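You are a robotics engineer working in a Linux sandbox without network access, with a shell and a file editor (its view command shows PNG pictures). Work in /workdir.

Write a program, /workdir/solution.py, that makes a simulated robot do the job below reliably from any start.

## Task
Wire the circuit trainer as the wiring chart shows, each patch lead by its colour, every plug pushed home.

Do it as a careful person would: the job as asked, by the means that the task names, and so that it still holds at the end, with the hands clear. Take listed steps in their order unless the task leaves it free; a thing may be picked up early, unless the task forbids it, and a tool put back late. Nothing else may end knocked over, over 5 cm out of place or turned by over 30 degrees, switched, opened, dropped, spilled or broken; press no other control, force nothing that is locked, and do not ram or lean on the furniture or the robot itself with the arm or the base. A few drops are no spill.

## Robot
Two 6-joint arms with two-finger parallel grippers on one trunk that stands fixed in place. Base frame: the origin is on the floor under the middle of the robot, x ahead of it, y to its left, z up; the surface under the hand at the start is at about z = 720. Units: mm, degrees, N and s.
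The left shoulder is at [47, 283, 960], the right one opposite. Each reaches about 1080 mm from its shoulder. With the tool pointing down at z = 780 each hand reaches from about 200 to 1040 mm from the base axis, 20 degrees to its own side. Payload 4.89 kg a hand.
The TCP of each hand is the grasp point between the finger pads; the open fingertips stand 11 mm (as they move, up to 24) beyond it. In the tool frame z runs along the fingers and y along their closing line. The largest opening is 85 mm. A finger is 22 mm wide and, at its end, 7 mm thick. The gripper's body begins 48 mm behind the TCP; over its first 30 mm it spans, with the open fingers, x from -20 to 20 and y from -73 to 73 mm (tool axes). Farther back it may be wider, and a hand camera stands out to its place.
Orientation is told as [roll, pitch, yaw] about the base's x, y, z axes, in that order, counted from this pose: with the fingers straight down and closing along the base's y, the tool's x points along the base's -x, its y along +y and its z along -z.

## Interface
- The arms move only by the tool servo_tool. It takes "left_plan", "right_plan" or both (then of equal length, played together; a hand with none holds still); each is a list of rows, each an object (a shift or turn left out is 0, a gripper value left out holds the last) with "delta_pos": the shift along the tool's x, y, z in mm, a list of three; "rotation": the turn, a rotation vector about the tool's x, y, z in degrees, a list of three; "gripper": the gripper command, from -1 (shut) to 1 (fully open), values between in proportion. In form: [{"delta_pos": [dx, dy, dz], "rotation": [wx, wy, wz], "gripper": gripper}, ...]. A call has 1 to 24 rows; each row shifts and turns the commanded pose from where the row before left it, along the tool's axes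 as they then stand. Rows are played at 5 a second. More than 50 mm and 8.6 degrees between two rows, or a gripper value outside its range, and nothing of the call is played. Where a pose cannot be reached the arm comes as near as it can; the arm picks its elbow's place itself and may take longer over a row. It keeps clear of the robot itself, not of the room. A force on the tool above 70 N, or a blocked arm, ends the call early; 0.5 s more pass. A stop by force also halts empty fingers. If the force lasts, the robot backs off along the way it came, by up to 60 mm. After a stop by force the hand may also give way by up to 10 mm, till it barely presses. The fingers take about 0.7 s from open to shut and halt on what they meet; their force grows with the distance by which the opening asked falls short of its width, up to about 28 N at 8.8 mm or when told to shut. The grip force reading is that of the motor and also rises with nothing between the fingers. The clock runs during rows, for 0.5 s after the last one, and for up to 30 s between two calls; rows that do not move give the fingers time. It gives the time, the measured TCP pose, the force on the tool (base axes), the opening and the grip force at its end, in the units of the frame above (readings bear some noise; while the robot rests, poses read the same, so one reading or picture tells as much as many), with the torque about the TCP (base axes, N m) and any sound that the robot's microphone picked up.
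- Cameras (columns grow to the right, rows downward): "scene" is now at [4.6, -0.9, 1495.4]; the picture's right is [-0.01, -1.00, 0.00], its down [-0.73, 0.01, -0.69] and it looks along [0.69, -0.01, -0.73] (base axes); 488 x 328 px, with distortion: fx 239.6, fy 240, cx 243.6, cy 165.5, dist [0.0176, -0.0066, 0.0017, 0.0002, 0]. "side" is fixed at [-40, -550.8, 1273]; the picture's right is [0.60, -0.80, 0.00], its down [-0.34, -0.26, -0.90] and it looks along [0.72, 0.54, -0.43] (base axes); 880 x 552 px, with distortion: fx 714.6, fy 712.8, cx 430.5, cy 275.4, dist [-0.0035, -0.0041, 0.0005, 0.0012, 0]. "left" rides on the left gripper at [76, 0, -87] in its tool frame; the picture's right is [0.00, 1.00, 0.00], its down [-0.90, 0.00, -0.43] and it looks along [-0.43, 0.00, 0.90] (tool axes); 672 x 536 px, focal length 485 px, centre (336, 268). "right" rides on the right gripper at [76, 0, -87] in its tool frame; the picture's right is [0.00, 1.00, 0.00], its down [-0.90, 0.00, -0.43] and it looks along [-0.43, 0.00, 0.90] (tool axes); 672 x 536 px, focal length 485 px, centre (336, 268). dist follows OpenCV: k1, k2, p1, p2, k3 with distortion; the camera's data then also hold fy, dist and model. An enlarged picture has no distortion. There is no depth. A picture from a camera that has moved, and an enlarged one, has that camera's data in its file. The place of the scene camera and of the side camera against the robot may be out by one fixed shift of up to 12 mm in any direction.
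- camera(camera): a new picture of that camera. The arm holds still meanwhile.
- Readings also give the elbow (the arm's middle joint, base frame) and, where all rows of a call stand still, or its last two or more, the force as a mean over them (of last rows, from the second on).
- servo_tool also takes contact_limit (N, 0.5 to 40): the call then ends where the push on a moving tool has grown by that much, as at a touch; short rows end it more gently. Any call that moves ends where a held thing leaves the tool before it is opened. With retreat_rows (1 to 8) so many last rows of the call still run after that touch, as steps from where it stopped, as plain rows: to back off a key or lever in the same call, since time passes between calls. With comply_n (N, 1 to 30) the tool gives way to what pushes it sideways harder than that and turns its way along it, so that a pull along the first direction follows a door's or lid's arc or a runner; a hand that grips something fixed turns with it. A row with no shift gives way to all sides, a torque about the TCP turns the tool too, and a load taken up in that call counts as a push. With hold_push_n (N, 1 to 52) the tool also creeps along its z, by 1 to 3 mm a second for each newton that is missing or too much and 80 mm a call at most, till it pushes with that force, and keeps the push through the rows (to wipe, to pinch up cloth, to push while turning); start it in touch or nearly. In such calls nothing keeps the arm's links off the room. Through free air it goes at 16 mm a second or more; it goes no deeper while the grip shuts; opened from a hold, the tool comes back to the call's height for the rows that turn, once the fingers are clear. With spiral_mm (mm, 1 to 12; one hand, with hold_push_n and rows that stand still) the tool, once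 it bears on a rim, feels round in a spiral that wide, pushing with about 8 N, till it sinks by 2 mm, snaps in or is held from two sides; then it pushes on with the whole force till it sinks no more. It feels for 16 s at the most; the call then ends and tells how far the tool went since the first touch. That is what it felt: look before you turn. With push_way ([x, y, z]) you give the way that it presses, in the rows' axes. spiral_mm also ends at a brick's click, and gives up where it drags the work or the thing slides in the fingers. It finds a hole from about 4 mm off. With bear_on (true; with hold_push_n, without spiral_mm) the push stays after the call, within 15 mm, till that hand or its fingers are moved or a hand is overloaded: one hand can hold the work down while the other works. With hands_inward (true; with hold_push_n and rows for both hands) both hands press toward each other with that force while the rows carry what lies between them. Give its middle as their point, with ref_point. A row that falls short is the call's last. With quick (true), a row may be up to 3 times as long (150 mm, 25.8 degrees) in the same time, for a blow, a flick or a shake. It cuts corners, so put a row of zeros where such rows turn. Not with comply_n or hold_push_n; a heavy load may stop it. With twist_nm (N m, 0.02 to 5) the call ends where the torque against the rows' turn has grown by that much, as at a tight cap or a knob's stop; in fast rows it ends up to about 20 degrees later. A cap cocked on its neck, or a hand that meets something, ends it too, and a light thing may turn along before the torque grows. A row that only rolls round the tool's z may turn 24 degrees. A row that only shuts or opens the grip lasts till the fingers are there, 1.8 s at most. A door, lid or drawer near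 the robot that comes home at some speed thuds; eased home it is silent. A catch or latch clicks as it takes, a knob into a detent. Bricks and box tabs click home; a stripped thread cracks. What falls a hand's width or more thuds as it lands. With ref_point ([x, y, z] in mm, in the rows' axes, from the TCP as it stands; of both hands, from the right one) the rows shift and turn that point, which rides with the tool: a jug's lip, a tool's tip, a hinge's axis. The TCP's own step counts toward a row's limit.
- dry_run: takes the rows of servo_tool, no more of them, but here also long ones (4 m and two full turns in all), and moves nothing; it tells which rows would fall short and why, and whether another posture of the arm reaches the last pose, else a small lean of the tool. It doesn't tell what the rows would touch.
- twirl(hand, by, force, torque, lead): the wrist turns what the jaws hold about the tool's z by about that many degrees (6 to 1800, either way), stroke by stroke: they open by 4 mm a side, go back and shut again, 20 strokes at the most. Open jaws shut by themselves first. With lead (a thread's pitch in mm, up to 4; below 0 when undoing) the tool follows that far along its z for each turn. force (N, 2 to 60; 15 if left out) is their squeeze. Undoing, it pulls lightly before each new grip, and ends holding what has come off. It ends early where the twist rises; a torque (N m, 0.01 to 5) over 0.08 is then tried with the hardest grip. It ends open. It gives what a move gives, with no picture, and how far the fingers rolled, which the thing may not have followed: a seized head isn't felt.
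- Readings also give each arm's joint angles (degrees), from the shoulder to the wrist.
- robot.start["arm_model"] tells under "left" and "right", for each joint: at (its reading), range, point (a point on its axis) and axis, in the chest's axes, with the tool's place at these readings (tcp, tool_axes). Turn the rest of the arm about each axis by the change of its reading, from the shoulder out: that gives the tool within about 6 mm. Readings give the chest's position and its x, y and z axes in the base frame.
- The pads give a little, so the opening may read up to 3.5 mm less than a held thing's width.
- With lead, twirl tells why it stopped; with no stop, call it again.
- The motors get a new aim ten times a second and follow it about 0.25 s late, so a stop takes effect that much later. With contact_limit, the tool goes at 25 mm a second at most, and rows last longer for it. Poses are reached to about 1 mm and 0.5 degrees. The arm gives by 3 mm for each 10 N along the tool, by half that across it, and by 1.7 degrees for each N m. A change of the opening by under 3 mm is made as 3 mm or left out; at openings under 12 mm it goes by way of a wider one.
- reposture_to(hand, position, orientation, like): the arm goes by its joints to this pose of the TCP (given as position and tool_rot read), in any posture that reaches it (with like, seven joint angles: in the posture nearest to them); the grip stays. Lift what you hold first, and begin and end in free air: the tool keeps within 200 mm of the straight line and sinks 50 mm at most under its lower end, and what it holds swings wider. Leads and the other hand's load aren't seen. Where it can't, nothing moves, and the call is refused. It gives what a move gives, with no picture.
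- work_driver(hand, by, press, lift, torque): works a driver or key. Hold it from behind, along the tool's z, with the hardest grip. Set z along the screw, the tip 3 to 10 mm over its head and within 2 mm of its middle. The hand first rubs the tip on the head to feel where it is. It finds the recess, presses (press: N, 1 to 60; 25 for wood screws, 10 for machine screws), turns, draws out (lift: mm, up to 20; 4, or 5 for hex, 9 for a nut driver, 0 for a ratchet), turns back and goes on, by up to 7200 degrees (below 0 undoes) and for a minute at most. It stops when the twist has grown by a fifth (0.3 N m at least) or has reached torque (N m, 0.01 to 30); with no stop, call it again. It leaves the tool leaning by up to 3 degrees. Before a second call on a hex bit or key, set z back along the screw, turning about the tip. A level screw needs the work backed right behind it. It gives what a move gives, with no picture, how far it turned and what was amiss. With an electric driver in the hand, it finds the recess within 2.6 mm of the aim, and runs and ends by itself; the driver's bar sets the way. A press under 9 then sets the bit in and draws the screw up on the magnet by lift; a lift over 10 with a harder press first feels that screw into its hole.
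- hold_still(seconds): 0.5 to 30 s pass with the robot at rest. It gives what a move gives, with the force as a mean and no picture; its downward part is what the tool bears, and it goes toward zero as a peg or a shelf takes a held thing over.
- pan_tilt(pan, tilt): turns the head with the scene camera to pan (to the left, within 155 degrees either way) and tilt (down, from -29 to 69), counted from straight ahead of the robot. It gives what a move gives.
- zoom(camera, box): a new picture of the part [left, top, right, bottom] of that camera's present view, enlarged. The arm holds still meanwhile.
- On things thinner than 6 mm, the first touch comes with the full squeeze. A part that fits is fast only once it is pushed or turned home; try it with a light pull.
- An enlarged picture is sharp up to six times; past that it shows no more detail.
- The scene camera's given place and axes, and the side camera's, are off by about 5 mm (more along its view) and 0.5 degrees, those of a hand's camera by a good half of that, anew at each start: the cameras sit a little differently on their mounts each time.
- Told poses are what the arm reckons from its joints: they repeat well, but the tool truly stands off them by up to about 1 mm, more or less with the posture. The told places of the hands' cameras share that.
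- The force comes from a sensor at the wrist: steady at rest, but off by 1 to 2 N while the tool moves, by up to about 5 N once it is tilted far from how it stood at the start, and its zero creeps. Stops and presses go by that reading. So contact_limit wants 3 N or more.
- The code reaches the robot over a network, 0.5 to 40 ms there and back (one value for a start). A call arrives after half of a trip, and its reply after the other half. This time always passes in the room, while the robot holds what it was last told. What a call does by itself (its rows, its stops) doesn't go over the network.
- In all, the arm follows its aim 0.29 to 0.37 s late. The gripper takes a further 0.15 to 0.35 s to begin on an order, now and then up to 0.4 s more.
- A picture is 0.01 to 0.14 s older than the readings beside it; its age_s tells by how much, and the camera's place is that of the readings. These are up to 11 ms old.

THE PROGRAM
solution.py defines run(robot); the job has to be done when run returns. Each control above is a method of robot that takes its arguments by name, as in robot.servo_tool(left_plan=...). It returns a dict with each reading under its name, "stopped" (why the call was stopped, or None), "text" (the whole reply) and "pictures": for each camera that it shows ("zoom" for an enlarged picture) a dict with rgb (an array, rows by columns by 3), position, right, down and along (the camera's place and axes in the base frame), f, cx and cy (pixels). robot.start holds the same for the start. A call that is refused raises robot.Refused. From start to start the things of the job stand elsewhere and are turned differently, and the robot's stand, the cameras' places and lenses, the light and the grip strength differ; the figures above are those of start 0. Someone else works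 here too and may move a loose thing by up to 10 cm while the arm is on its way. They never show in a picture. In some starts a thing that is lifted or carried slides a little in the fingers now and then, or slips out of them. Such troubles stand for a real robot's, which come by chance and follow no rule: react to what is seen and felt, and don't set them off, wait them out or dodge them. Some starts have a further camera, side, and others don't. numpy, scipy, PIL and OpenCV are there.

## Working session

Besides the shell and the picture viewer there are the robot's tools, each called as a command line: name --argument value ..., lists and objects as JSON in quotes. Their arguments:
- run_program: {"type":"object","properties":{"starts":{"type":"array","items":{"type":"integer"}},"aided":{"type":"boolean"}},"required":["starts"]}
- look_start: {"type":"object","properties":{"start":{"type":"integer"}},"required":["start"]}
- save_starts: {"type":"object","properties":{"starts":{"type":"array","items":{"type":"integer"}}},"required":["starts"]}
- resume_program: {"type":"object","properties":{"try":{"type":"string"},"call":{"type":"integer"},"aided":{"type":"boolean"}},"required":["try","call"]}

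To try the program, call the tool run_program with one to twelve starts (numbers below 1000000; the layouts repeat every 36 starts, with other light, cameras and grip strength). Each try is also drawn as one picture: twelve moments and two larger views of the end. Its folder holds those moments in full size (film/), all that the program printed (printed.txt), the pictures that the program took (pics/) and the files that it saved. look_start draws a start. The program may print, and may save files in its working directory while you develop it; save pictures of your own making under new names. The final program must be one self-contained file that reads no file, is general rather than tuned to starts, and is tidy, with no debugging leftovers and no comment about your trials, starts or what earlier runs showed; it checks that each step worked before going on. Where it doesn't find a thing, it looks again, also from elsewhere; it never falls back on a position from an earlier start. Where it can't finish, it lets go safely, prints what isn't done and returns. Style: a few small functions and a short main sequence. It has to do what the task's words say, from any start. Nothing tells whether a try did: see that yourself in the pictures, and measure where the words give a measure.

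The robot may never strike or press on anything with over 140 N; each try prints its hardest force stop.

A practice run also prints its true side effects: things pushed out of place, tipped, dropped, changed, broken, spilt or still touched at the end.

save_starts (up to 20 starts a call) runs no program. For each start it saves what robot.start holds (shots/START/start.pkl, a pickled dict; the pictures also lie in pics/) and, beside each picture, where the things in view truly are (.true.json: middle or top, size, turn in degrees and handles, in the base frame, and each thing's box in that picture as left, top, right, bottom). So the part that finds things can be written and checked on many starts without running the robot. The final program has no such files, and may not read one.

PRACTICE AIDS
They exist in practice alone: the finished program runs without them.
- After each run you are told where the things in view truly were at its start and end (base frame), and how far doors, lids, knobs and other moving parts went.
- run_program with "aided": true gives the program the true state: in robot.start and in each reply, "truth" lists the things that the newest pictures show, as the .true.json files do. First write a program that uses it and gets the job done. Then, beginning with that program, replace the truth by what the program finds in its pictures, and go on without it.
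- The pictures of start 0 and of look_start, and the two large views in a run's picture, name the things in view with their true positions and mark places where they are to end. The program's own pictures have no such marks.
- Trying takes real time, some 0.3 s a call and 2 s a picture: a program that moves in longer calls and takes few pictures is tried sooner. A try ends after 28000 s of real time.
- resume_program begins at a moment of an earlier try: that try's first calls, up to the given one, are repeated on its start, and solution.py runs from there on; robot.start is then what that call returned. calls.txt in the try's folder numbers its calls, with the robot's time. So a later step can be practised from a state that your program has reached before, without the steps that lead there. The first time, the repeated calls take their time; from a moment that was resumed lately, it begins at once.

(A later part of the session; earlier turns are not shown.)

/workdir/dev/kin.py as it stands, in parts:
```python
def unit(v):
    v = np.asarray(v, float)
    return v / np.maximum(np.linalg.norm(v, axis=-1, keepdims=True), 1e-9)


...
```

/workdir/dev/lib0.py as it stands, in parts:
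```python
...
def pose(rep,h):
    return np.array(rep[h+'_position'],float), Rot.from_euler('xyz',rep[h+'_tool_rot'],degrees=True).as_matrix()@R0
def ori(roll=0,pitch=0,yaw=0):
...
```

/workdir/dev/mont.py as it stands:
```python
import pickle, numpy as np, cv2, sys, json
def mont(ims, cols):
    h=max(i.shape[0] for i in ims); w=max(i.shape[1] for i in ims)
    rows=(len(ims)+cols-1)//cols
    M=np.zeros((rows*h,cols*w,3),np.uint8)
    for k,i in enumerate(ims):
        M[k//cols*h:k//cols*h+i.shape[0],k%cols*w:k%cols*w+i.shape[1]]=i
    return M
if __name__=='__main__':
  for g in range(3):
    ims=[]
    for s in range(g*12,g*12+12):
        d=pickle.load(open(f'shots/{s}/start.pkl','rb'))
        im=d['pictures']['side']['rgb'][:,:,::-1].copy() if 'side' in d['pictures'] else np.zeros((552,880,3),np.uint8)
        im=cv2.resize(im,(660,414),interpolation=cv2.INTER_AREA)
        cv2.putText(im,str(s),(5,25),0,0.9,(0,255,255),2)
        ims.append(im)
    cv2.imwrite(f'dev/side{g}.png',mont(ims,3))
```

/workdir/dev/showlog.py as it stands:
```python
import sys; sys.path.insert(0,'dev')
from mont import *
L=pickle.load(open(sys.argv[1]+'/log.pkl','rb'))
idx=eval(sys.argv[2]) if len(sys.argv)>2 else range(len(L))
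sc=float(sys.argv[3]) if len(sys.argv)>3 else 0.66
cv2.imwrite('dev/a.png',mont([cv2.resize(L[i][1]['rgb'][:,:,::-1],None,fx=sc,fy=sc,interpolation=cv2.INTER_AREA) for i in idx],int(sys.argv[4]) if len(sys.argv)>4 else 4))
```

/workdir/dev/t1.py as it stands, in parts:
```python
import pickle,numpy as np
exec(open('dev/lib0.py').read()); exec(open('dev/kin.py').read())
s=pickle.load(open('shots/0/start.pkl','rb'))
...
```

run_program --starts '[2,3,4]' --aided true

```text
start 2: the program ran to its end; ended at 79 s after 69 calls; force stops 0; side effects: none; picture: runs/005_start2/film.png
truly, at the start (base frame, mm): red patch lead middle [485.0, 279.0, 735.0]; red patch plug middle [573.0, 357.0, 726.0], turned 54.0 degrees; red patch plug middle [573.0, 240.0, 757.0], turned -90.0 degrees; black patch lead middle [546.0, 189.0, 752.0]; black patch plug middle [649.0, 206.0, 726.0], turned 46.0 degrees; black patch plug middle [618.0, 154.0, 735.0], turned 12.0 degrees; yellow patch lead middle [499.0, -246.0, 736.0]; yellow patch plug middle [609.0, -245.0, 735.0], turned -56.0 degrees; yellow patch plug middle [573.0, -290.0, 757.0], turned -90.0 degrees; blue patch lead middle [531.0, -412.0, 733.0]; blue patch plug middle [573.0, -340.0, 757.0], turned -90.0 degrees; blue patch plug middle [597.0, -471.0, 726.0], turned 18.0 degrees; circuit trainer middle [518.0, -50.0, 778.0], turned -90.0 degrees; wiring chart middle [757.0, -60.0, 853.0], turned -90.0 degrees; trainer kit board middle [463.0, -50.0, 733.0], turned -90.0 degrees
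truly, at the end (base frame, mm): red patch lead middle [485.0, 279.0, 735.0]; red patch plug middle [573.0, 357.0, 726.0], turned 54.0 degrees; red patch plug middle [573.0, 240.0, 757.0], turned -90.0 degrees; black patch lead middle [546.0, 189.0, 752.0]; black patch plug middle [649.0, 206.0, 726.0], turned 46.0 degrees; black patch plug middle [618.0, 154.0, 735.0], turned 12.0 degrees; yellow patch lead middle [499.0, -246.0, 736.0]; yellow patch plug middle [609.0, -245.0, 735.0], turned -56.0 degrees; yellow patch plug middle [573.0, -290.0, 757.0], turned -90.0 degrees; blue patch lead middle [531.0, -412.0, 733.0]; blue patch plug middle [573.0, -340.0, 757.0], turned -90.0 degrees; blue patch plug middle [597.0, -471.0, 726.0], turned 18.0 degrees; circuit trainer middle [518.0, -50.0, 778.0], turned -90.0 degrees; trainer kit board middle [463.0, -50.0, 733.0], turned -90.0 degrees; wiring chart middle [757.0, -60.0, 853.0], turned -90.0 degrees
'truth']
move left 13 err [-0.2 -0.2 -1.7] [-0.2 -0.2 -0. ] t 33.8 real 2.1 None [] [0.2, -0.2, -0.9] 85.1
move right 7 err [-0.3  0.8  0.3] [-0.1 -0.   0.1] t 36.0 real 1.4 None [] [0.1, -0.2, 0.0] 85.1
pic right real 0.5 (536, 672, 3) ['stopped', 'text', 'taken', 'truth']
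move right 4 err [-0.   0.1 -0.2] [-0.09  0.1  -0.04] t 38.6 real 1.0 None [] [-1.5, 0.8, 0.2] 85.1
pic right real 0.5 (536, 672, 3) ['stopped', 'text', 'taken', 'truth']
move right 7 err [-0.  -0.1  1.1] [ 0.37 -0.18 -0.1 ] t 41.8 real 1.4 None [] [-0.4, 0.2, -0.1] 85.1
pic right real 0.5 (536, 672, 3) ['stopped', 'text', 'taken', 'truth']
move right 7 err [ 0.  -0.7 -1. ] [-0.1  -0.02  0.3 ] t 44.9 real 1.4 None [] [-0.2, 0.1, 0.0] 85.1
pic right real 0.6 (536, 672, 3) ['stopped', 'text', 'taken', 'truth']
move right 2 err [ 0.1 -0.4  0.9] [-0.3  -0.05  0.2 ] t 47.1 real 0.8 None [] [0.5, -0.2, 0.4] 85.1
pic right real 0.6 (536, 672, 3) ['stopped', 'text', 'taken', 'truth']
move right 7 err [-0.2  0.7 -0.6] [ 0.04  0.21 -0.13] t 50.3 real 1.4 None [] [0.9, 0.1, 0.0] 85.1
pic right real 0.6 (536, 672, 3) ['stopped', 'text', 'taken', 'truth']
move right 9 err [ 0.1  0.2 -0. ] [-0.  -0.1 -0.2] t 53.8 real 1.6 None [] [-1.6, 0.6, 0.1] 85.1
pic right real 0.5 (536, 672, 3) ['stopped', 'text', 'taken', 'truth']
move right 7 err [-0.4  0.3 -0.3] [-0.13  0.15 -0.13] t 57.0 real 1.3 None [] [-0.6, -0.1, -0.5] 85.1
pic right real 0.6 (536, 672, 3) ['stopped', 'text', 'taken', 'truth']
move right 7 err [0.6 0.2 0.3] [ 0.2  0.1 -0. ] t 60.2 real 1.4 None [] [-0.4, 0.2, 0.0] 85.1
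pic right real 0.5 (536, 672, 3) ['stopped', 'text', 'taken', 'truth']
move right 6 err [-0.2 -0.5 -0. ] [-0.15 -0.3   0.27] t 63.1 real 1.3 None [] [-2.6, 1.5, 0.5] 85.1
pic right real 0.5 (536, 672, 3) ['stopped', 'text', 'taken', 'truth']
move right 11 err [-0.6  0.7  1. ] [-0.1 -0.2 -0.1] t 67.1 real 2.1 None [] [-0.2, 0.0, -0.1] 85.1
move left 12 err [-0.9 -0.5 -0.3] [ 0.2 -0.  -0.3] t 70.2 real 2.3 None [] [-0.2, 0.7, -0.3] 13.2
move right 15 err [0.1 0.6 0.7] [ 0.3   0.13 -0.22] t 73.8 real 2.5 None [] [0.3, -0.9, 0.5] 85.1
pic right real 0.7 (536, 672, 3) ['stopped', 'text', 'taken', 'truth']
move left 1 err [0.2 0.1 0.2] [ 0.  -0.1  0.2] t 75.4 real 1.1 None [] [0.0, 0.3, 0.0] 0.0
pic right real 0.5 (536, 672, 3) ['stopped', 'text', 'taken', 'truth']
move left 12 err [0.4 0.  0.5] [ 0.1  0.2 -0. ] t 78.5 real 2.2 None [] [0.7, 0.2, -0.5] 12.9
pic right real 0.5 (536, 672, 3) ['stopped', 'text', 'taken', 'truth']

start 3: the program ran to its end; ended at 78 s after 69 calls; force stops 0; side effects: none; picture: runs/005_start3/film.png
truly, at the start (base frame, mm): red patch lead middle [640.0, 424.0, 739.0]; red patch plug middle [749.0, 461.0, 735.0], turned 0.0 degrees; red patch plug middle [723.0, 390.0, 757.0], turned -90.0 degrees; black patch lead middle [749.0, 348.0, 743.0]; black patch plug middle [816.0, 376.0, 728.0], turned 138.0 degrees; black patch plug middle [756.0, 363.0, 735.0], turned 31.0 degrees; yellow patch lead middle [624.0, -118.0, 737.0]; yellow patch plug middle [723.0, -95.0, 757.0], turned -90.0 degrees; yellow patch plug middle [723.0, -140.0, 757.0], turned -90.0 degrees; blue patch lead middle [641.0, -231.0, 737.0]; blue patch plug middle [723.0, -190.0, 757.0], turned -90.0 degrees; blue patch plug middle [690.0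, -286.0, 729.0], turned -77.0 degrees; circuit trainer middle [668.0, 100.0, 778.0], turned -90.0 degrees; trainer kit board middle [613.0, 100.0, 733.0], turned -90.0 degrees
truly, at the end (base frame, mm): red patch lead middle [640.0, 424.0, 739.0]; red patch plug middle [749.0, 461.0, 735.0], turned 0.0 degrees; red patch plug middle [723.0, 390.0, 757.0], turned -90.0 degrees; black patch lead middle [749.0, 348.0, 743.0]; black patch plug middle [816.0, 376.0, 728.0], turned 138.0 degrees; black patch plug middle [756.0, 363.0, 735.0], turned 31.0 degrees; yellow patch lead middle [624.0, -118.0, 737.0]; yellow patch plug middle [723.0, -95.0, 757.0], turned -90.0 degrees; yellow patch plug middle [723.0, -140.0, 757.0], turned -90.0 degrees; blue patch lead middle [641.0, -231.0, 737.0]; blue patch plug middle [723.0, -190.0, 757.0], turned -90.0 degrees; blue patch plug middle [690.0, -286.0, 729.0], turned -77.0 degrees; trainer kit board middle [613.0, 100.0, 733.0], turned -90.0 degrees; circuit trainer middle [668.0, 100.0, 778.0], turned -90.0 degrees
move left 10 err [-0.2 -0.5  0.9] [-0.1 -0.1 -0. ] t 32.9 real 1.9 None [] [-0.1, -0.9, 0.2] 85.2
move right 7 err [-0.3 -0.1 -0.4] [-0.2  0.1 -0.1] t 35.0 real 1.5 None [] [-0.1, 0.1, -0.9] 85.2
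pic right real 0.5 (536, 672, 3) ['stopped', 'text', 'taken', 'truth']
move right 4 err [-0.1  0.3  0.6] [-0.09 -0.1  -0.14] t 37.5 real 1.1 None [] [-0.6, 0.2, -2.4] 85.2
pic right real 0.5 (536, 672, 3) ['stopped', 'text', 'taken', 'truth']
move right 7 err [-0.3  0.2  0.6] [ 0.23 -0.19  0.2 ] t 40.6 real 1.5 None [] [-0.2, -0.2, -0.7] 85.2
pic right real 0.5 (536, 672, 3) ['stopped', 'text', 'taken', 'truth']
move right 7 err [ 0.8 -0.6  0.2] [0.28 0.15 0.1 ] t 43.8 real 1.6 None [] [-0.6, 0.0, -0.7] 85.2
pic right real 0.5 (536, 672, 3) ['stopped', 'text', 'taken', 'truth']
move right 2 err [-0.1  0.1 -0.1] [-0.1  -0.02 -0.1 ] t 46.0 real 0.9 None [] [0.2, 0.1, -0.3] 85.2
pic right real 0.6 (536, 672, 3) ['stopped', 'text', 'taken', 'truth']
move right 6 err [ 0.4 -0.5 -0.5] [ 0.  -0.   0.1] t 49.0 real 1.2 None [] [1.0, 0.0, -0.8] 85.2
pic right real 0.5 (536, 672, 3) ['stopped', 'text', 'taken', 'truth']
move right 9 err [-0.2 -0.2  0.8] [ 0.09 -0.1   0.03] t 52.6 real 1.8 None [] [-1.3, -0.5, -2.3] 85.2
pic right real 0.5 (536, 672, 3) ['stopped', 'text', 'taken', 'truth']
move right 7 err [ 0.4 -0.5 -0.6] [-0.13  0.15 -0.33] t 55.8 real 1.4 None [] [-1.1, -0.1, -1.0] 85.2
pic right real 0.6 (536, 672, 3) ['stopped', 'text', 'taken', 'truth']
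move right 7 err [-0.1  0.9  0.4] [-0.2  0.2  0. ] t 58.9 real 1.4 None [] [-0.2, 0.2, -0.6] 85.2
pic right real 0.5 (536, 672, 3) ['stopped', 'text', 'taken', 'truth']
move right 6 err [ 0.  -0.7 -0. ] [0.31 0.1  0.06] t 61.9 real 1.3 None [] [-0.4, 0.0, -3.7] 85.2
pic right real 0.6 (536, 672, 3) ['stopped', 'text', 'taken', 'truth']
move right 14 err [-2.4  0.7  0.6] [-0.1 -0.1 -0. ] t 66.6 real 2.3 None [] [-0.8, 0.9, 0.0] 85.2
move left 12 err [ 0.2 -0.7  0.4] [0.1 0.1 0. ] t 69.6 real 2.1 None [] [-0.3, 0.3, -0.3] 13.2
move right 14 err [ 1.3 -0.1  0.1] [-0.1 -0.   0. ] t 73.2 real 2.2 None [] [2.7, -1.6, -2.7] 85.2
pic right real 0.7 (536, 672, 3) ['stopped', 'text', 'taken', 'truth']
move left 1 err [ 0.4 -0.1  0.3] [-0.1  0.1  0.2] t 74.7 real 1.1 None [] [0.2, -0.2, 0.3] 0.0
pic right real 0.5 (536, 672, 3) ['stopped', 'text', 'taken', 'truth']
move left 12 err [ 0.4 -0.1  0.5] [ 0.1 -0.  -0.5] t 77.8 real 2.1 None [] [0.0, 0.1, 0.4] 12.8
pic right real 0.6 (536, 672, 3) ['stopped', 'text', 'taken', 'truth']

start 4: the program ran to its end; ended at 79 s after 69 calls; force stops 0; side effects: none; picture: runs/005_start4/film.png
truly, at the start (base frame, mm): red patch lead middle [624.0, 263.0, 737.0]; red patch plug middle [723.0, 285.0, 757.0], turned -90.0 degrees; red patch plug middle [723.0, 240.0, 757.0], turned -90.0 degrees; black patch lead middle [760.0, 172.0, 757.0]; black patch plug middle [789.0, 174.0, 728.0], turned 24.0 degrees; black patch plug middle [808.0, 124.0, 726.0], turned 43.0 degrees; yellow patch lead middle [669.0, -274.0, 741.0]; yellow patch plug middle [723.0, -245.0, 757.0], turned -90.0 degrees; yellow patch plug middle [769.0, -263.0, 735.0], turned -66.0 degrees; blue patch lead middle [697.0, -362.0,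 740.0]; blue patch plug middle [758.0, -323.0, 735.0], turned -10.0 degrees; blue patch plug middle [712.0, -462.0, 726.0], turned 15.0 degrees; circuit trainer middle [668.0, -50.0, 778.0], turned -90.0 degrees; trainer kit board middle [613.0, -50.0, 733.0], turned -90.0 degrees; wiring chart middle [949.0, -51.0, 853.0], turned -91.0 degrees
truly, at the end (base frame, mm): red patch lead middle [624.0, 263.0, 737.0]; red patch plug middle [723.0, 285.0, 757.0], turned -90.0 degrees; red patch plug middle [723.0, 240.0, 757.0], turned -90.0 degrees; black patch lead middle [760.0, 172.0, 757.0]; black patch plug middle [789.0, 174.0, 728.0], turned 24.0 degrees; black patch plug middle [808.0, 124.0, 726.0], turned 43.0 degrees; yellow patch lead middle [669.0, -274.0, 741.0]; yellow patch plug middle [723.0, -245.0, 757.0], turned -90.0 degrees; blue patch lead middle [697.0, -362.0, 740.0]; blue patch plug middle [758.0, -323.0, 735.0], turned -10.0 degrees; blue patch plug middle [712.0, -462.0, 726.0], turned 15.0 degrees; trainer kit board middle [613.0, -50.0, 733.0], turned -90.0 degrees; circuit trainer middle [668.0, -50.0, 778.0], turned -90.0 degrees
taken', 'truth']
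move left 13 err [-3.   0.  -0.8] [-0.2 -0.1 -0. ] t 33.9 real 2.4 None [] [0.3, -0.5, -0.5] 85.3
move right 8 err [-1.1  0.8 -0.5] [-0.2  0.   0. ] t 36.2 real 1.6 None [] [-0.2, 0.2, 0.1] 85.3
pic right real 0.5 (536, 672, 3) ['stopped', 'text', 'taken', 'truth']
move right 4 err [ 0.2 -0.3  0.5] [ 0.  -0.1  0. ] t 38.8 real 1.1 None [] [0.4, 0.4, 0.5] 85.3
pic right real 0.5 (536, 672, 3) ['stopped', 'text', 'taken', 'truth']
move right 7 err [-0.1 -0.1  0.1] [ 0.18  0.37 -0.  ] t 42.0 real 1.5 None [] [-0.6, 0.3, -0.2] 85.3
pic right real 0.6 (536, 672, 3) ['stopped', 'text', 'taken', 'truth']
move right 7 err [ 0.1 -0.1 -0.2] [-0.06 -0.21  0.1 ] t 45.2 real 1.4 None [] [-0.1, 0.4, -0.3] 85.3
pic right real 0.5 (536, 672, 3) ['stopped', 'text', 'taken', 'truth']
move right 2 err [-0.1 -0.2  0.2] [-0.12  0.08  0.03] t 47.4 real 0.8 None [] [0.2, -0.1, -0.7] 85.3
pic right real 0.6 (536, 672, 3) ['stopped', 'text', 'taken', 'truth']
move right 6 err [-0.4 -0.2 -0.1] [ 0.15 -0.13  0.  ] t 50.4 real 1.3 None [] [0.2, -0.2, -1.2] 85.3
pic right real 0.6 (536, 672, 3) ['stopped', 'text', 'taken', 'truth']
move right 9 err [ 0.6  0.8 -0.3] [-0.19 -0.2   0.13] t 54.0 real 1.7 None [] [0.3, 0.7, 0.7] 85.3
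pic right real 0.5 (536, 672, 3) ['stopped', 'text', 'taken', 'truth']
move right 7 err [-0.1 -1.  -1. ] [-0.1   0.43 -0.37] t 57.2 real 1.4 None [] [0.0, 0.5, 0.5] 85.3
pic right real 0.5 (536, 672, 3) ['stopped', 'text', 'taken', 'truth']
move right 7 err [0.1 0.4 0.4] [-0.2 -0.2  0.1] t 60.4 real 1.4 None [] [0.1, 0.5, 0.8] 85.3
pic right real 0.5 (536, 672, 3) ['stopped', 'text', 'taken', 'truth']
move right 5 err [ 0.3 -0.6 -0.2] [0.31 0.2  0.26] t 63.2 real 1.2 None [] [0.3, -0.1, -0.6] 85.3
pic right real 0.5 (536, 672, 3) ['stopped', 'text', 'taken', 'truth']
move right 11 err [-1.7  0.9 -0.2] [ 0.2 -0.5  0. ] t 67.2 real 1.9 None [] [0.6, 0.6, 0.1] 85.3
move left 12 err [ 1.1  0.3 -0.6] [ 0.  -0.3  0.2] t 70.5 real 2.4 None [] [0.2, 0.9, 0.5] 13.2
move right 14 err [0.7 0.  0.4] [ 0.    0.34 -0.34] t 74.0 real 2.5 None [] [0.5, -2.3, -4.1] 85.3
pic right real 0.6 (536, 672, 3) ['stopped', 'text', 'taken', 'truth']
move left 1 err [0.4 0.5 0.4] [ 0.1  0.2 -0.2] t 75.6 real 1.2 None [] [0.2, 0.5, 0.2] 0.0
pic right real 0.5 (536, 672, 3) ['stopped', 'text', 'taken', 'truth']
move left 12 err [0.1 0.  0.3] [-0.2  0.1  0.2] t 78.8 real 2.2 None [] [0.5, 0.2, 0.2] 12.7
pic right real 0.5 (536, 672, 3) ['stopped', 'text', 'taken', 'truth']
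```

```bash
cd /workdir; cat > dev/ba.py <<'E'
import sys; sys.path.insert(0,'dev')
from mont import *
from scipy.optimize import least_squares
from scipy.ndimage import map_coordinates
exec(open('dev/lib0.py').read())
S=np.array([[x,y,773.] for x in(-20,-65) for y in (123,54,4,-60,-126)],float)
def proj(p,X,m=np.zeros(6)):
    A=np.stack([p['right'],p['down'],p['along']],1)
    c=(X-p['position'])@A-m[:3]; c=c@Rot.from_rotvec(m[3:],degrees=True).as_matrix()
    return c[...,:2]/c[...,2:]*p['f']+[p['cx'],p['cy']]
def disc(p,X):
    g=p['rgb'].min(2).astype(float); X=X.copy()
    a=np.linspace(0,2*np.pi,48,endpoint=False); D=np.stack([np.cos(a),np.sin(a),0*a],1)
    for it,(r0,r1) in enumerate([(4,14),(5,12),(7,11),(7.5,10.5)]):
        r=np.arange(r0,r1,.05); uv=proj(p,X+D[:,None]*r[:,None])
        if uv.min()<0 or uv[...,0].max()>671 or uv[...,1].max()>535: return None
        v=map_coordinates(g,[uv[...,1],uv[...,0]],order=1); k=8
        d=v[:,2*k:]-v[:,:-2*k]; w=np.clip(d-d.max(1,keepdims=True)*.5,0,None); rr=(w*r[k:-k]).sum(1)/(w.sum(1)+1e-9)
        s=least_squares(lambda x:rr-D[:,:2]@x[:2]-x[2],[0,0,9],loss='cauchy',f_scale=.3)
        X[:2]+=s.x[:2]
    if np.mean(abs(s.fun)<.3)<.85: return None
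    return proj(p,X),s.x[2]
for run,c in (('005_start2',[518,-50,0]),('005_start3',[668,100,0]),('005_start4',[668,-50,0])):
    L=pickle.load(open(f'runs/{run}/log.pkl','rb'))
    for h,ks in (('left',range(10)),('right',range(10,20))):
        obs=[];rad=[]
        for k in ks:
            for j in range(10):
                d=disc(L[k][1],S[j]+c)
                if d: obs.append((k,j,d[0])); rad.append(d[1])
        def pts(x): return np.array([[x[6+i],x[8+j],x[13]] for i in range(2) for j in range(5)])
        def res(x):
            P=pts(x)@Rot.from_euler('z',x[14],degrees=True).as_matrix().T+c
            return np.concatenate([proj(L[k][1],P[j],x[:6])-uv for k,j,uv in obs])
        s=least_squares(res,np.r_[np.zeros(6),-20,-65,S[:5,1],773,0])
        print(run,h,len(obs),'rms %.2f'%s.fun.std(),'r %.2f'%np.median(rad),s.x.round(2))
L=pickle.load(open('runs/005_start4/log.pkl','rb'))
ims=[]
for k in (20,21,22):
    p=L[k][1]; P,R=pose(L[k][2],'left')
    u,z=np.meshgrid(np.arange(-110,110,1/3),np.arange(-200,40,1/3))
    X=P+z[...,None]*R[:,2]+u[...,None]*R[:,1 if k<22 else 0]
    uv=proj(p,X).astype(np.float32); im=cv2.remap(p['rgb'][:,:,::-1],uv[...,0],uv[...,1],1); im=(255*(im/255)**.5).astype(np.uint8)
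    for a in range(0,720,60): cv2.line(im,(0,a),(659,a),(0,255,0),1); cv2.putText(im,str(a//3-200),(0,a+12),0,.45,(0,0,255))
    for a in range(30,660,60): cv2.line(im,(a,0),(a,719),(0,255,0),1); cv2.putText(im,str(a//3-110),(a,712),0,.45,(0,0,255))
    ims.append(im)
cv2.imwrite('dev/a.png',np.hstack(ims))
E
python3 dev/ba.py
```

```text
005_start2 left 89 rms 0.23 r 8.51 [ 3.5100e+00  5.5000e-01  7.8000e-01 -1.0000e-02 -1.1000e-01 -0.0000e+00
 -1.8120e+01 -6.2150e+01  1.2537e+02  5.5290e+01  5.2400e+00 -5.9830e+01
 -1.2479e+02  7.7295e+02 -7.0000e-02]
005_start2 right 89 rms 0.19 r 8.32 [ 1.8600e+00 -1.3900e+00 -2.3700e+00 -2.4000e-01  1.0000e-02 -1.1000e-01
 -1.8670e+01 -6.2680e+01  1.2577e+02  5.5730e+01  5.7100e+00 -5.9310e+01
 -1.2425e+02  7.7275e+02  8.0000e-02]
005_start3 left 86 rms 0.26 r 8.47 [ 9.0000e-01  3.0500e+00  1.1300e+00  1.2000e-01  3.8000e-01 -2.8000e-01
 -1.8060e+01 -6.2070e+01  1.2546e+02  5.5450e+01  5.4200e+00 -5.9560e+01
 -1.2445e+02  7.7298e+02  2.0000e-02]
005_start3 right 82 rms 0.21 r 8.63 [-9.6000e-01  2.0300e+00  8.7200e+00  1.1000e-01  2.9000e-01 -3.3000e-01
 -1.7850e+01 -6.1910e+01  1.2497e+02  5.4810e+01  4.7200e+00 -6.0360e+01
 -1.2535e+02  7.7269e+02 -5.0000e-02]
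005_start4 left 89 rms 0.32 r 8.60 [ 8.5000e-01 -5.9000e-01  3.6400e+00 -0.0000e+00  1.6000e-01  4.0000e-01
 -1.8010e+01 -6.1900e+01  1.2494e+02  5.5060e+01  5.1600e+00 -5.9680e+01
 -1.2441e+02  7.7309e+02 -1.0000e-02]
005_start4 right 84 rms 0.27 r 8.66 [ 1.2400e+00 -5.9000e-01  6.8300e+00 -9.0000e-02  1.5000e-01 -2.0000e-02
 -1.8380e+01 -6.2380e+01  1.2506e+02  5.5100e+01  5.1100e+00 -5.9900e+01
 -1.2494e+02  7.7303e+02  1.0000e-01]
```

View /workdir/dev/a.png

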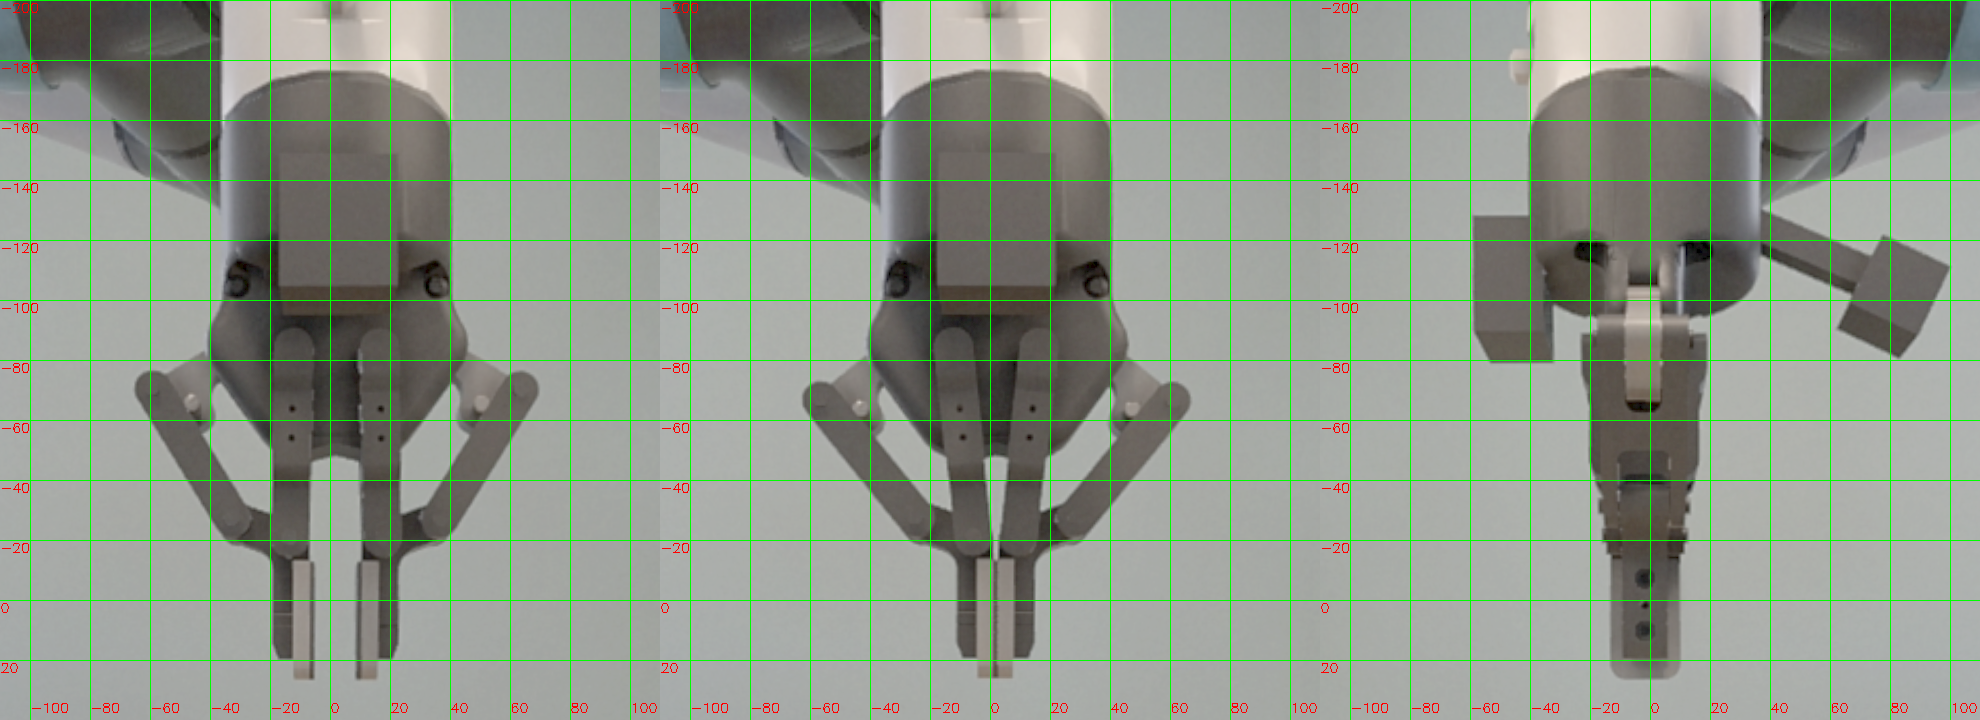

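```bash
cd /workdir; cat > dev/lib1.py <<'E'
import numpy as np, time, pickle, os
from scipy.spatial.transform import Rotation as Rot
R0=np.diag([-1.,1,-1])
LOG=open('dbg.txt','w')
def log(*a): print(*a,file=LOG,flush=True)
def pose(rep,h):
    return np.array(rep[h+'_position'],float), Rot.from_euler('xyz',rep[h+'_tool_rot'],degrees=True).as_matrix()@R0
def ori(roll=0,pitch=0,yaw=0):
    return Rot.from_euler('xyz',[roll,pitch,yaw],degrees=True).as_matrix()@R0
def G(w): return w/85*2-1
def frame(z,x):
    z=unit(z); x=unit(x-z*(x@z)); return np.stack([x,np.cross(z,x),z],1)
class Bot:
    def __init__(s,robot):
        s.r=robot; s.rep=robot.start; s.log=[]; s.cmd={h:pose(s.rep,h) for h in('left','right')}
    def move(s,h,p,R,step=45,turn=8,grip=None,still=0,**kw):
        p=np.array(p,float); p0,Ra=s.cmd[h]
        rv=Rot.from_matrix(Ra.T@R).as_rotvec(degrees=True)
        n=int(max(1,np.ceil(np.linalg.norm(p-p0)/step),np.ceil(np.linalg.norm(rv)/turn)))
        rows=[]
        for i in range(n):
            Ri=Ra@Rot.from_rotvec(rv*i/n,degrees=True).as_matrix()
            row={'delta_pos':list(Ri.T@(p-p0)/n),'rotation':list(rv/n)}
            if grip is not None: row['gripper']=grip
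            rows.append(row)
        rows+=[{}]*still
        s.cmd[h]=(p,R)
        for i in range(0,len(rows),24):
            t=time.time()
            s.rep=s.r.servo_tool(**{h+'_plan':rows[i:i+24]},**kw)
            q,Q=pose(s.rep,h)
            log('mv',h[0],p.round(1),'err',np.round(q-p,1),np.round(Rot.from_matrix(Q@R.T).as_rotvec(degrees=True),1),'t',s.rep['t'],'F',s.rep[h+'_force'],s.rep[h+'_width'],s.rep['stopped'] or '',[l for l in s.rep['text'].split('\n') if l.split(':')[0].split('_')[0] not in('left','right','t','chest position','chest axes','head pan, tilt') and 'joints allow' not in l and l!=s.rep['stopped']] or '')
            if s.rep['stopped'] or 'hold_push_n' in kw: s.cmd[h]=(q,Q); break
        return s.rep
    def pic(s,cam,box=None):
        r=s.r.camera(camera=cam) if box is None else s.r.zoom(camera=cam,box=box)
        p=r['pictures'][cam if box is None else 'zoom']
        s.log.append((cam,p,{k:v for k,v in s.rep.items() if k not in('pictures',)},r.get('truth')))
        return p
    def plugs(s,col,cam='scene'):
        r=s.r.camera(camera=cam)
        log('   TRUTH',[(t['centre'],t['yaw'],t['tilt']) for t in r['truth'] if t['name']==col+' patch plug'])
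    def save(s,name='log.pkl'):
        pickle.dump(s.log,open(name,'wb'))
E
cat dev/lib1.py dev/kin.py > solution.py; cat >> solution.py <<'E'
def run(robot):
    b=Bot(robot)
    c=np.array([668,-50,0.])
    h='left'; R=ori(0,0,-90)
    b.move(h,[723,240,850],R,grip=G(25))
    b.move(h,[723,240,787],R,step=20,still=2)
    b.move(h,[723,240,787],R,grip=-1)
    b.move(h,[723,240,850],R,step=20)
    s=c+[-18,125,0]
    b.move(h,s+[0,0,850],R)
    b.move(h,s+[0,0,830],R,still=2)
    b.pic(h); b.pic(h,[256,220,416,420])
    for dx in (3,2.5,2,1.5,1,-3,-2.5,-2,-1.5,-1,0):
        b.move(h,s+[dx,0,830],R,still=1)
        b.move(h,s+[dx,0,823],R,step=2,still=2)
        b.move(h,s+[dx,0,830],R)
    for z in np.arange(825,806,-2):
        b.move(h,s+[0,0,z],R,still=2)
    b.pic(h); b.plugs('red')
    b.move(h,s+[0,0,815],R,still=2)
    b.move(h,s+[0,0,815],R,grip=G(25))
    b.move(h,s+[0,0,850],R); b.plugs('red'); b.pic(h)
    b.move(h,s+[0,0,850],R,grip=-1)
    b.move(h,s+[0,0,820],R,contact_limit=5)
    for k in range(6):
        b.move(h,b.cmd[h][0]-[0,0,2],R,still=2)
    b.move(h,s+[0,0,880],R); b.plugs('red'); b.pic(h)
    b.save()
E
```

```text
(no output)
```

run_program --starts '[4]' --aided true

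```text
start 4: the program ran to its end; ended at 83 s after 69 calls; force stops 0; side effects: none; picture: runs/006_start4/film.png
truly, at the start (base frame, mm): red patch lead middle [624.0, 263.0, 737.0]; red patch plug middle [723.0, 285.0, 757.0], turned -90.0 degrees; red patch plug middle [723.0, 240.0, 757.0], turned -90.0 degrees; black patch lead middle [760.0, 172.0, 757.0]; black patch plug middle [789.0, 174.0, 728.0], turned 24.0 degrees; black patch plug middle [808.0, 124.0, 726.0], turned 43.0 degrees; yellow patch lead middle [669.0, -274.0, 741.0]; yellow patch plug middle [723.0, -245.0, 757.0], turned -90.0 degrees; yellow patch plug middle [769.0, -263.0, 735.0], turned -66.0 degrees; blue patch lead middle [697.0, -362.0, 740.0]; blue patch plug middle [758.0, -323.0, 735.0], turned -10.0 degrees; blue patch plug middle [712.0, -462.0, 726.0], turned 15.0 degrees; circuit trainer middle [668.0, -50.0, 778.0], turned -90.0 degrees; trainer kit board middle [613.0, -50.0, 733.0], turned -90.0 degrees; wiring chart middle [949.0, -51.0, 853.0], turned -91.0 degrees
truly, at the end (base frame, mm): red patch lead middle [606.0, 190.0, 755.0]; red patch plug middle [723.0, 285.0, 757.0], turned -60.0 degrees; red patch plug middle [650.0, 75.0, 783.0], turned -90.0 degrees; black patch lead middle [760.0, 172.0, 757.0]; black patch plug middle [789.0, 174.0, 728.0], turned 24.0 degrees; black patch plug middle [808.0, 124.0, 727.0], turned 43.0 degrees; yellow patch lead middle [669.0, -274.0, 741.0]; yellow patch plug middle [723.0, -245.0, 757.0], turned -90.0 degrees; yellow patch plug middle [769.0, -263.0, 735.0], turned -64.0 degrees; blue patch lead middle [697.0, -362.0, 740.0]; blue patch plug middle [758.0, -323.0, 735.0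], turned -9.0 degrees; blue patch plug middle [712.0, -462.0, 727.0], turned 15.0 degrees; circuit trainer middle [668.0, -50.0, 778.0], turned -90.0 degrees; trainer kit board middle [613.0, -50.0, 733.0], turned -90.0 degrees; wiring chart middle [949.0, -51.0, 853.0], turned -91.0 degrees
```

```bash
cd /workdir; d=$(ls -d runs/* | tail -1); echo $d; grep -v '830\. *\]' $d/dbg.txt | cut -c1-260
```

```text
runs/006_start4
mv l [723. 240. 850.] err [ 0.1 -0.1  0. ] [-0.2  0.2 -0. ] t 3.2 F [0.2, -0.1, -0.2] 24.3  
mv l [723. 240. 787.] err [ 0.4 -0.4 -0.3] [-0.2  0.1 -0. ] t 5.1 F [-0.1, 0.0, 0.8] 24.3  
mv l [723. 240. 787.] err [ 0.4 -0.4 -0.2] [-0.2  0.1 -0. ] t 6.6 F [0.0, -0.1, 0.4] 12.7  
mv l [723. 240. 850.] err [ 0.  -0.6 -0.4] [-0.2  0.1 -0. ] t 8.1 F [0.0, 0.0, -0.2] 12.7  
mv l [650.  75. 850.] err [ 0.  -0.2 -0.5] [-0.2  0.1 -0. ] t 9.8 F [-0.6, 1.2, 0.2] 12.7  
mv l [653.  75. 823.] err [ 0.3 -0.5  3.6] [-0.2  0.1 -0. ] t 14.2 F [-2.0, 1.1, 8.8] 12.7  
mv l [652.5  75.  823. ] err [-0.2  0.1  3.3] [-0.2  0.1 -0. ] t 18.2 F [-2.1, 1.3, 9.2] 12.7  
mv l [652.  75. 823.] err [0.5 0.  3.5] [-0.2  0.1 -0. ] t 22.1 F [-2.2, 0.9, 9.0] 12.7  
mv l [651.5  75.  823. ] err [-0.6 -0.5  0.4] [-0.3  0.3 -0. ] t 26.1 F [-1.6, -0.3, 3.2] 12.7  
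mv l [651.  75. 823.] err [-0.2 -0.8  0.2] [-0.2  0.2 -0. ] t 30.0 F [-0.9, 0.6, 3.3] 12.7  
mv l [647.  75. 823.] err [ 0.1 -0.6  3.5] [-0.1  0.2 -0. ] t 34.0 F [-1.9, 1.5, 10.6] 12.7  
mv l [647.5  75.  823. ] err [-0.1 -0.6  3.6] [-0.2  0.2 -0. ] t 37.9 F [-1.9, 1.1, 11.0] 12.7  
mv l [648.  75. 823.] err [ 0.1 -0.4  3.7] [-0.1  0.2 -0. ] t 41.8 F [-2.2, 1.2, 10.6] 12.7  
mv l [648.5  75.  823. ] err [-0.1 -0.5  3.6] [-0.1  0.2 -0. ] t 45.8 F [-2.7, 1.4, 13.3] 12.7  
mv l [649.  75. 823.] err [ 1.3 -0.7  0. ] [-0.3 -0.3  0. ] t 49.7 F [1.8, -0.1, 3.9] 12.7  
mv l [650.  75. 823.] err [ 0.6 -0.6  0.3] [-0.3 -0.1  0. ] t 53.6 F [1.0, 0.1, 3.7] 12.7  
mv l [650.  75. 825.] err [ 0.2 -0.7 -1.5] [-0.3 -0.2  0. ] t 55.9 F [3.0, -0.7, 2.6] 12.7  
mv l [650.  75. 823.] err [ 0.4 -0.9 -0.5] [-0.2 -0.  -0. ] t 57.2 F [0.7, 0.2, 5.0] 12.7  
mv l [650.  75. 821.] err [ 0.6 -0.7  0.5] [-0.3 -0.2  0. ] t 58.5 F [1.4, 0.0, 6.8] 12.7  
mv l [650.  75. 819.] err [ 0.5 -0.7  0.3] [-0.2 -0.  -0. ] t 59.8 F [0.2, 0.1, 6.3] 12.7  
mv l [650.  75. 817.] err [ 0.5 -0.7  1.8] [-0.2  0.1 -0. ] t 61.1 F [-0.4, 0.5, 9.6] 12.7  
mv l [650.  75. 815.] err [ 0.3 -0.5  3.2] [-0.2 -0.1  0. ] t 62.4 F [0.3, 0.2, 12.9] 12.7  
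mv l [650.  75. 813.] err [ 0.4 -0.8  4.3] [-0.2 -0.1  0. ] t 63.8 F [0.4, 0.5, 15.8] 12.7  
mv l [650.  75. 811.] err [ 0.7 -0.7  5.4] [-0.2 -0.1  0. ] t 65.1 F [-0.5, 0.4, 18.1] 12.7  
mv l [650.  75. 809.] err [ 0.5 -0.6  4.9] [-0.2 -0.1  0. ] t 66.4 F [0.2, 0.4, 17.1] 12.7  ['heard: snap']
mv l [650.  75. 807.] err [ 0.6 -0.8  5.4] [-0.2 -0.1  0. ] t 67.7 F [-0.2, 0.7, 17.8] 12.7  
   TRUTH [([723.0, 285.0, 757.0], -60.0, 0), ([650.0, 75.0, 783.0], -90.0, 0)]
mv l [650.  75. 815.] err [ 0.5 -0.7 -2.6] [-0.3 -0.2  0. ] t 69.1 F [4.2, -1.3, 1.3] 12.7  
mv l [650.  75. 815.] err [ 0.1 -0.6 -2.8] [-0.3 -0.2  0. ] t 70.4 F [0.1, 0.1, -0.1] 25.7  
mv l [650.  75. 850.] err [ 0.  -0.6 -2.1] [-0.3 -0.2  0. ] t 71.3 F [0.2, 0.3, 0.2] 25.7  
   TRUTH [([723.0, 285.0, 757.0], -60.0, 0), ([650.0, 75.0, 783.0], -90.0, 0)]
mv l [650.  75. 850.] err [-0.7 -0.1 -3. ] [-0.3 -0.2  0. ] t 72.7 F [0.2, 0.1, 0.4] 0.0  
mv l [650.  75. 820.] err [ 0.2 -0.5 11.1] [-0.3 -0.2  0. ] t 74.4 F [0.2, -0.1, 2.0] 0.0 stopped in row 1 (left hand): the force on the tool changed by as much as was asked; the commanded pose now lies on the row's line, as far along as the tool got 
mv l [650.2  74.5 829.1] err [ 0.2 -0.2  2. ] [0.3 0.1 0. ] t 75.7 F [-1.1, 0.2, 4.4] 0.0  
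mv l [650.2  74.5 827.1] err [ 0.4 -0.3  4. ] [0.3 0.1 0. ] t 77.0 F [-2.2, 1.0, 8.5] 0.0  
mv l [650.2  74.5 825.1] err [ 0.4 -0.3  6.1] [0.3 0.1 0. ] t 78.3 F [-3.1, 1.3, 12.8] 0.0  
mv l [650.2  74.5 823.1] err [ 0.4 -0.2  8.1] [ 0.3 -0.1 -0. ] t 79.6 F [-1.8, 0.9, 17.2] 0.0  
mv l [650.2  74.5 821.1] err [ 0.4 -0.3 10. ] [ 0.3 -0.1 -0. ] t 80.9 F [-2.9, 1.2, 21.5] 0.0  
mv l [650.2  74.5 819.1] err [ 0.5 -0.3 12. ] [ 0.3 -0.2 -0. ] t 82.2 F [-3.9, 1.7, 25.5] 0.0  
mv l [650.  75. 880.] err [ 0.  -0.2 -0.7] [0.3 0.1 0. ] t 83.4 F [0.2, 0.3, -0.8] 0.0  
   TRUTH [([723.0, 285.0, 757.0], -60.0, 0), ([650.0, 75.0, 783.0], -90.0, 1)]
```

```bash
cd /workdir; df -h . | tail -1; cat dev/lib1.py dev/kin.py > solution.py; cat >> solution.py <<'E'
CAM=np.array([76,0,-87.]); LOOK=unit([-.43,0,.9])
def run(robot):
    b=Bot(robot)
    b.move('right',[450,-480,1100],ori())
    b.move('left',[500,204,1150],ori())
    for c,yaw,pitch,d in [([720,-60,850],0,-25,450),([720,-60,850],-45,-15,450),([720,-60,850],-70,10,520),([573,-50,800],0,25,380),([573,-50,800],-30,-15,330)]:
        R=ori(0,pitch,yaw); b.move('left',c-R@LOOK*d-R@CAM,R,still=3); b.pic('left')
    b.move('left',[450,480,1100],ori())
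    b.pic('scene',[120,40,370,208])
    b.save()
E
```

```text
/dev/vda        252G  1.8G   80G   3% /
```

run_program --starts '[2]' --aided true

```text
start 2: the program ran to its end; ended at 19 s after 14 calls; force stops 0; side effects: none; picture: runs/007_start2/film.png
truly, at the start (base frame, mm): red patch lead middle [485.0, 279.0, 735.0]; red patch plug middle [573.0, 357.0, 726.0], turned 54.0 degrees; red patch plug middle [573.0, 240.0, 757.0], turned -90.0 degrees; black patch lead middle [546.0, 189.0, 752.0]; black patch plug middle [649.0, 206.0, 726.0], turned 46.0 degrees; black patch plug middle [618.0, 154.0, 735.0], turned 12.0 degrees; yellow patch lead middle [499.0, -246.0, 736.0]; yellow patch plug middle [609.0, -245.0, 735.0], turned -56.0 degrees; yellow patch plug middle [573.0, -290.0, 757.0], turned -90.0 degrees; blue patch lead middle [531.0, -412.0, 733.0]; blue patch plug middle [573.0, -340.0, 757.0], turned -90.0 degrees; blue patch plug middle [597.0, -471.0, 726.0], turned 18.0 degrees; circuit trainer middle [518.0, -50.0, 778.0], turned -90.0 degrees; wiring chart middle [757.0, -60.0, 853.0], turned -90.0 degrees; trainer kit board middle [463.0, -50.0, 733.0], turned -90.0 degrees
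truly, at the end (base frame, mm): red patch lead middle [485.0, 279.0, 735.0]; red patch plug middle [573.0, 357.0, 726.0], turned 54.0 degrees; red patch plug middle [573.0, 240.0, 757.0], turned -90.0 degrees; black patch lead middle [546.0, 189.0, 752.0]; black patch plug middle [649.0, 206.0, 726.0], turned 46.0 degrees; black patch plug middle [618.0, 154.0, 735.0], turned 12.0 degrees; yellow patch lead middle [499.0, -246.0, 736.0]; yellow patch plug middle [609.0, -245.0, 735.0], turned -56.0 degrees; yellow patch plug middle [573.0, -290.0, 757.0], turned -90.0 degrees; blue patch lead middle [531.0, -412.0, 733.0]; blue patch plug middle [573.0, -340.0, 757.0], turned -90.0 degrees; blue patch plug middle [597.0, -471.0, 726.0], turned 18.0 degrees
```

```bash
cd /workdir; d=$(ls -d runs/* | tail -1); echo $d; python3 dev/showlog.py $d "range(6)" 1 3
```

```text
runs/007_start2
```

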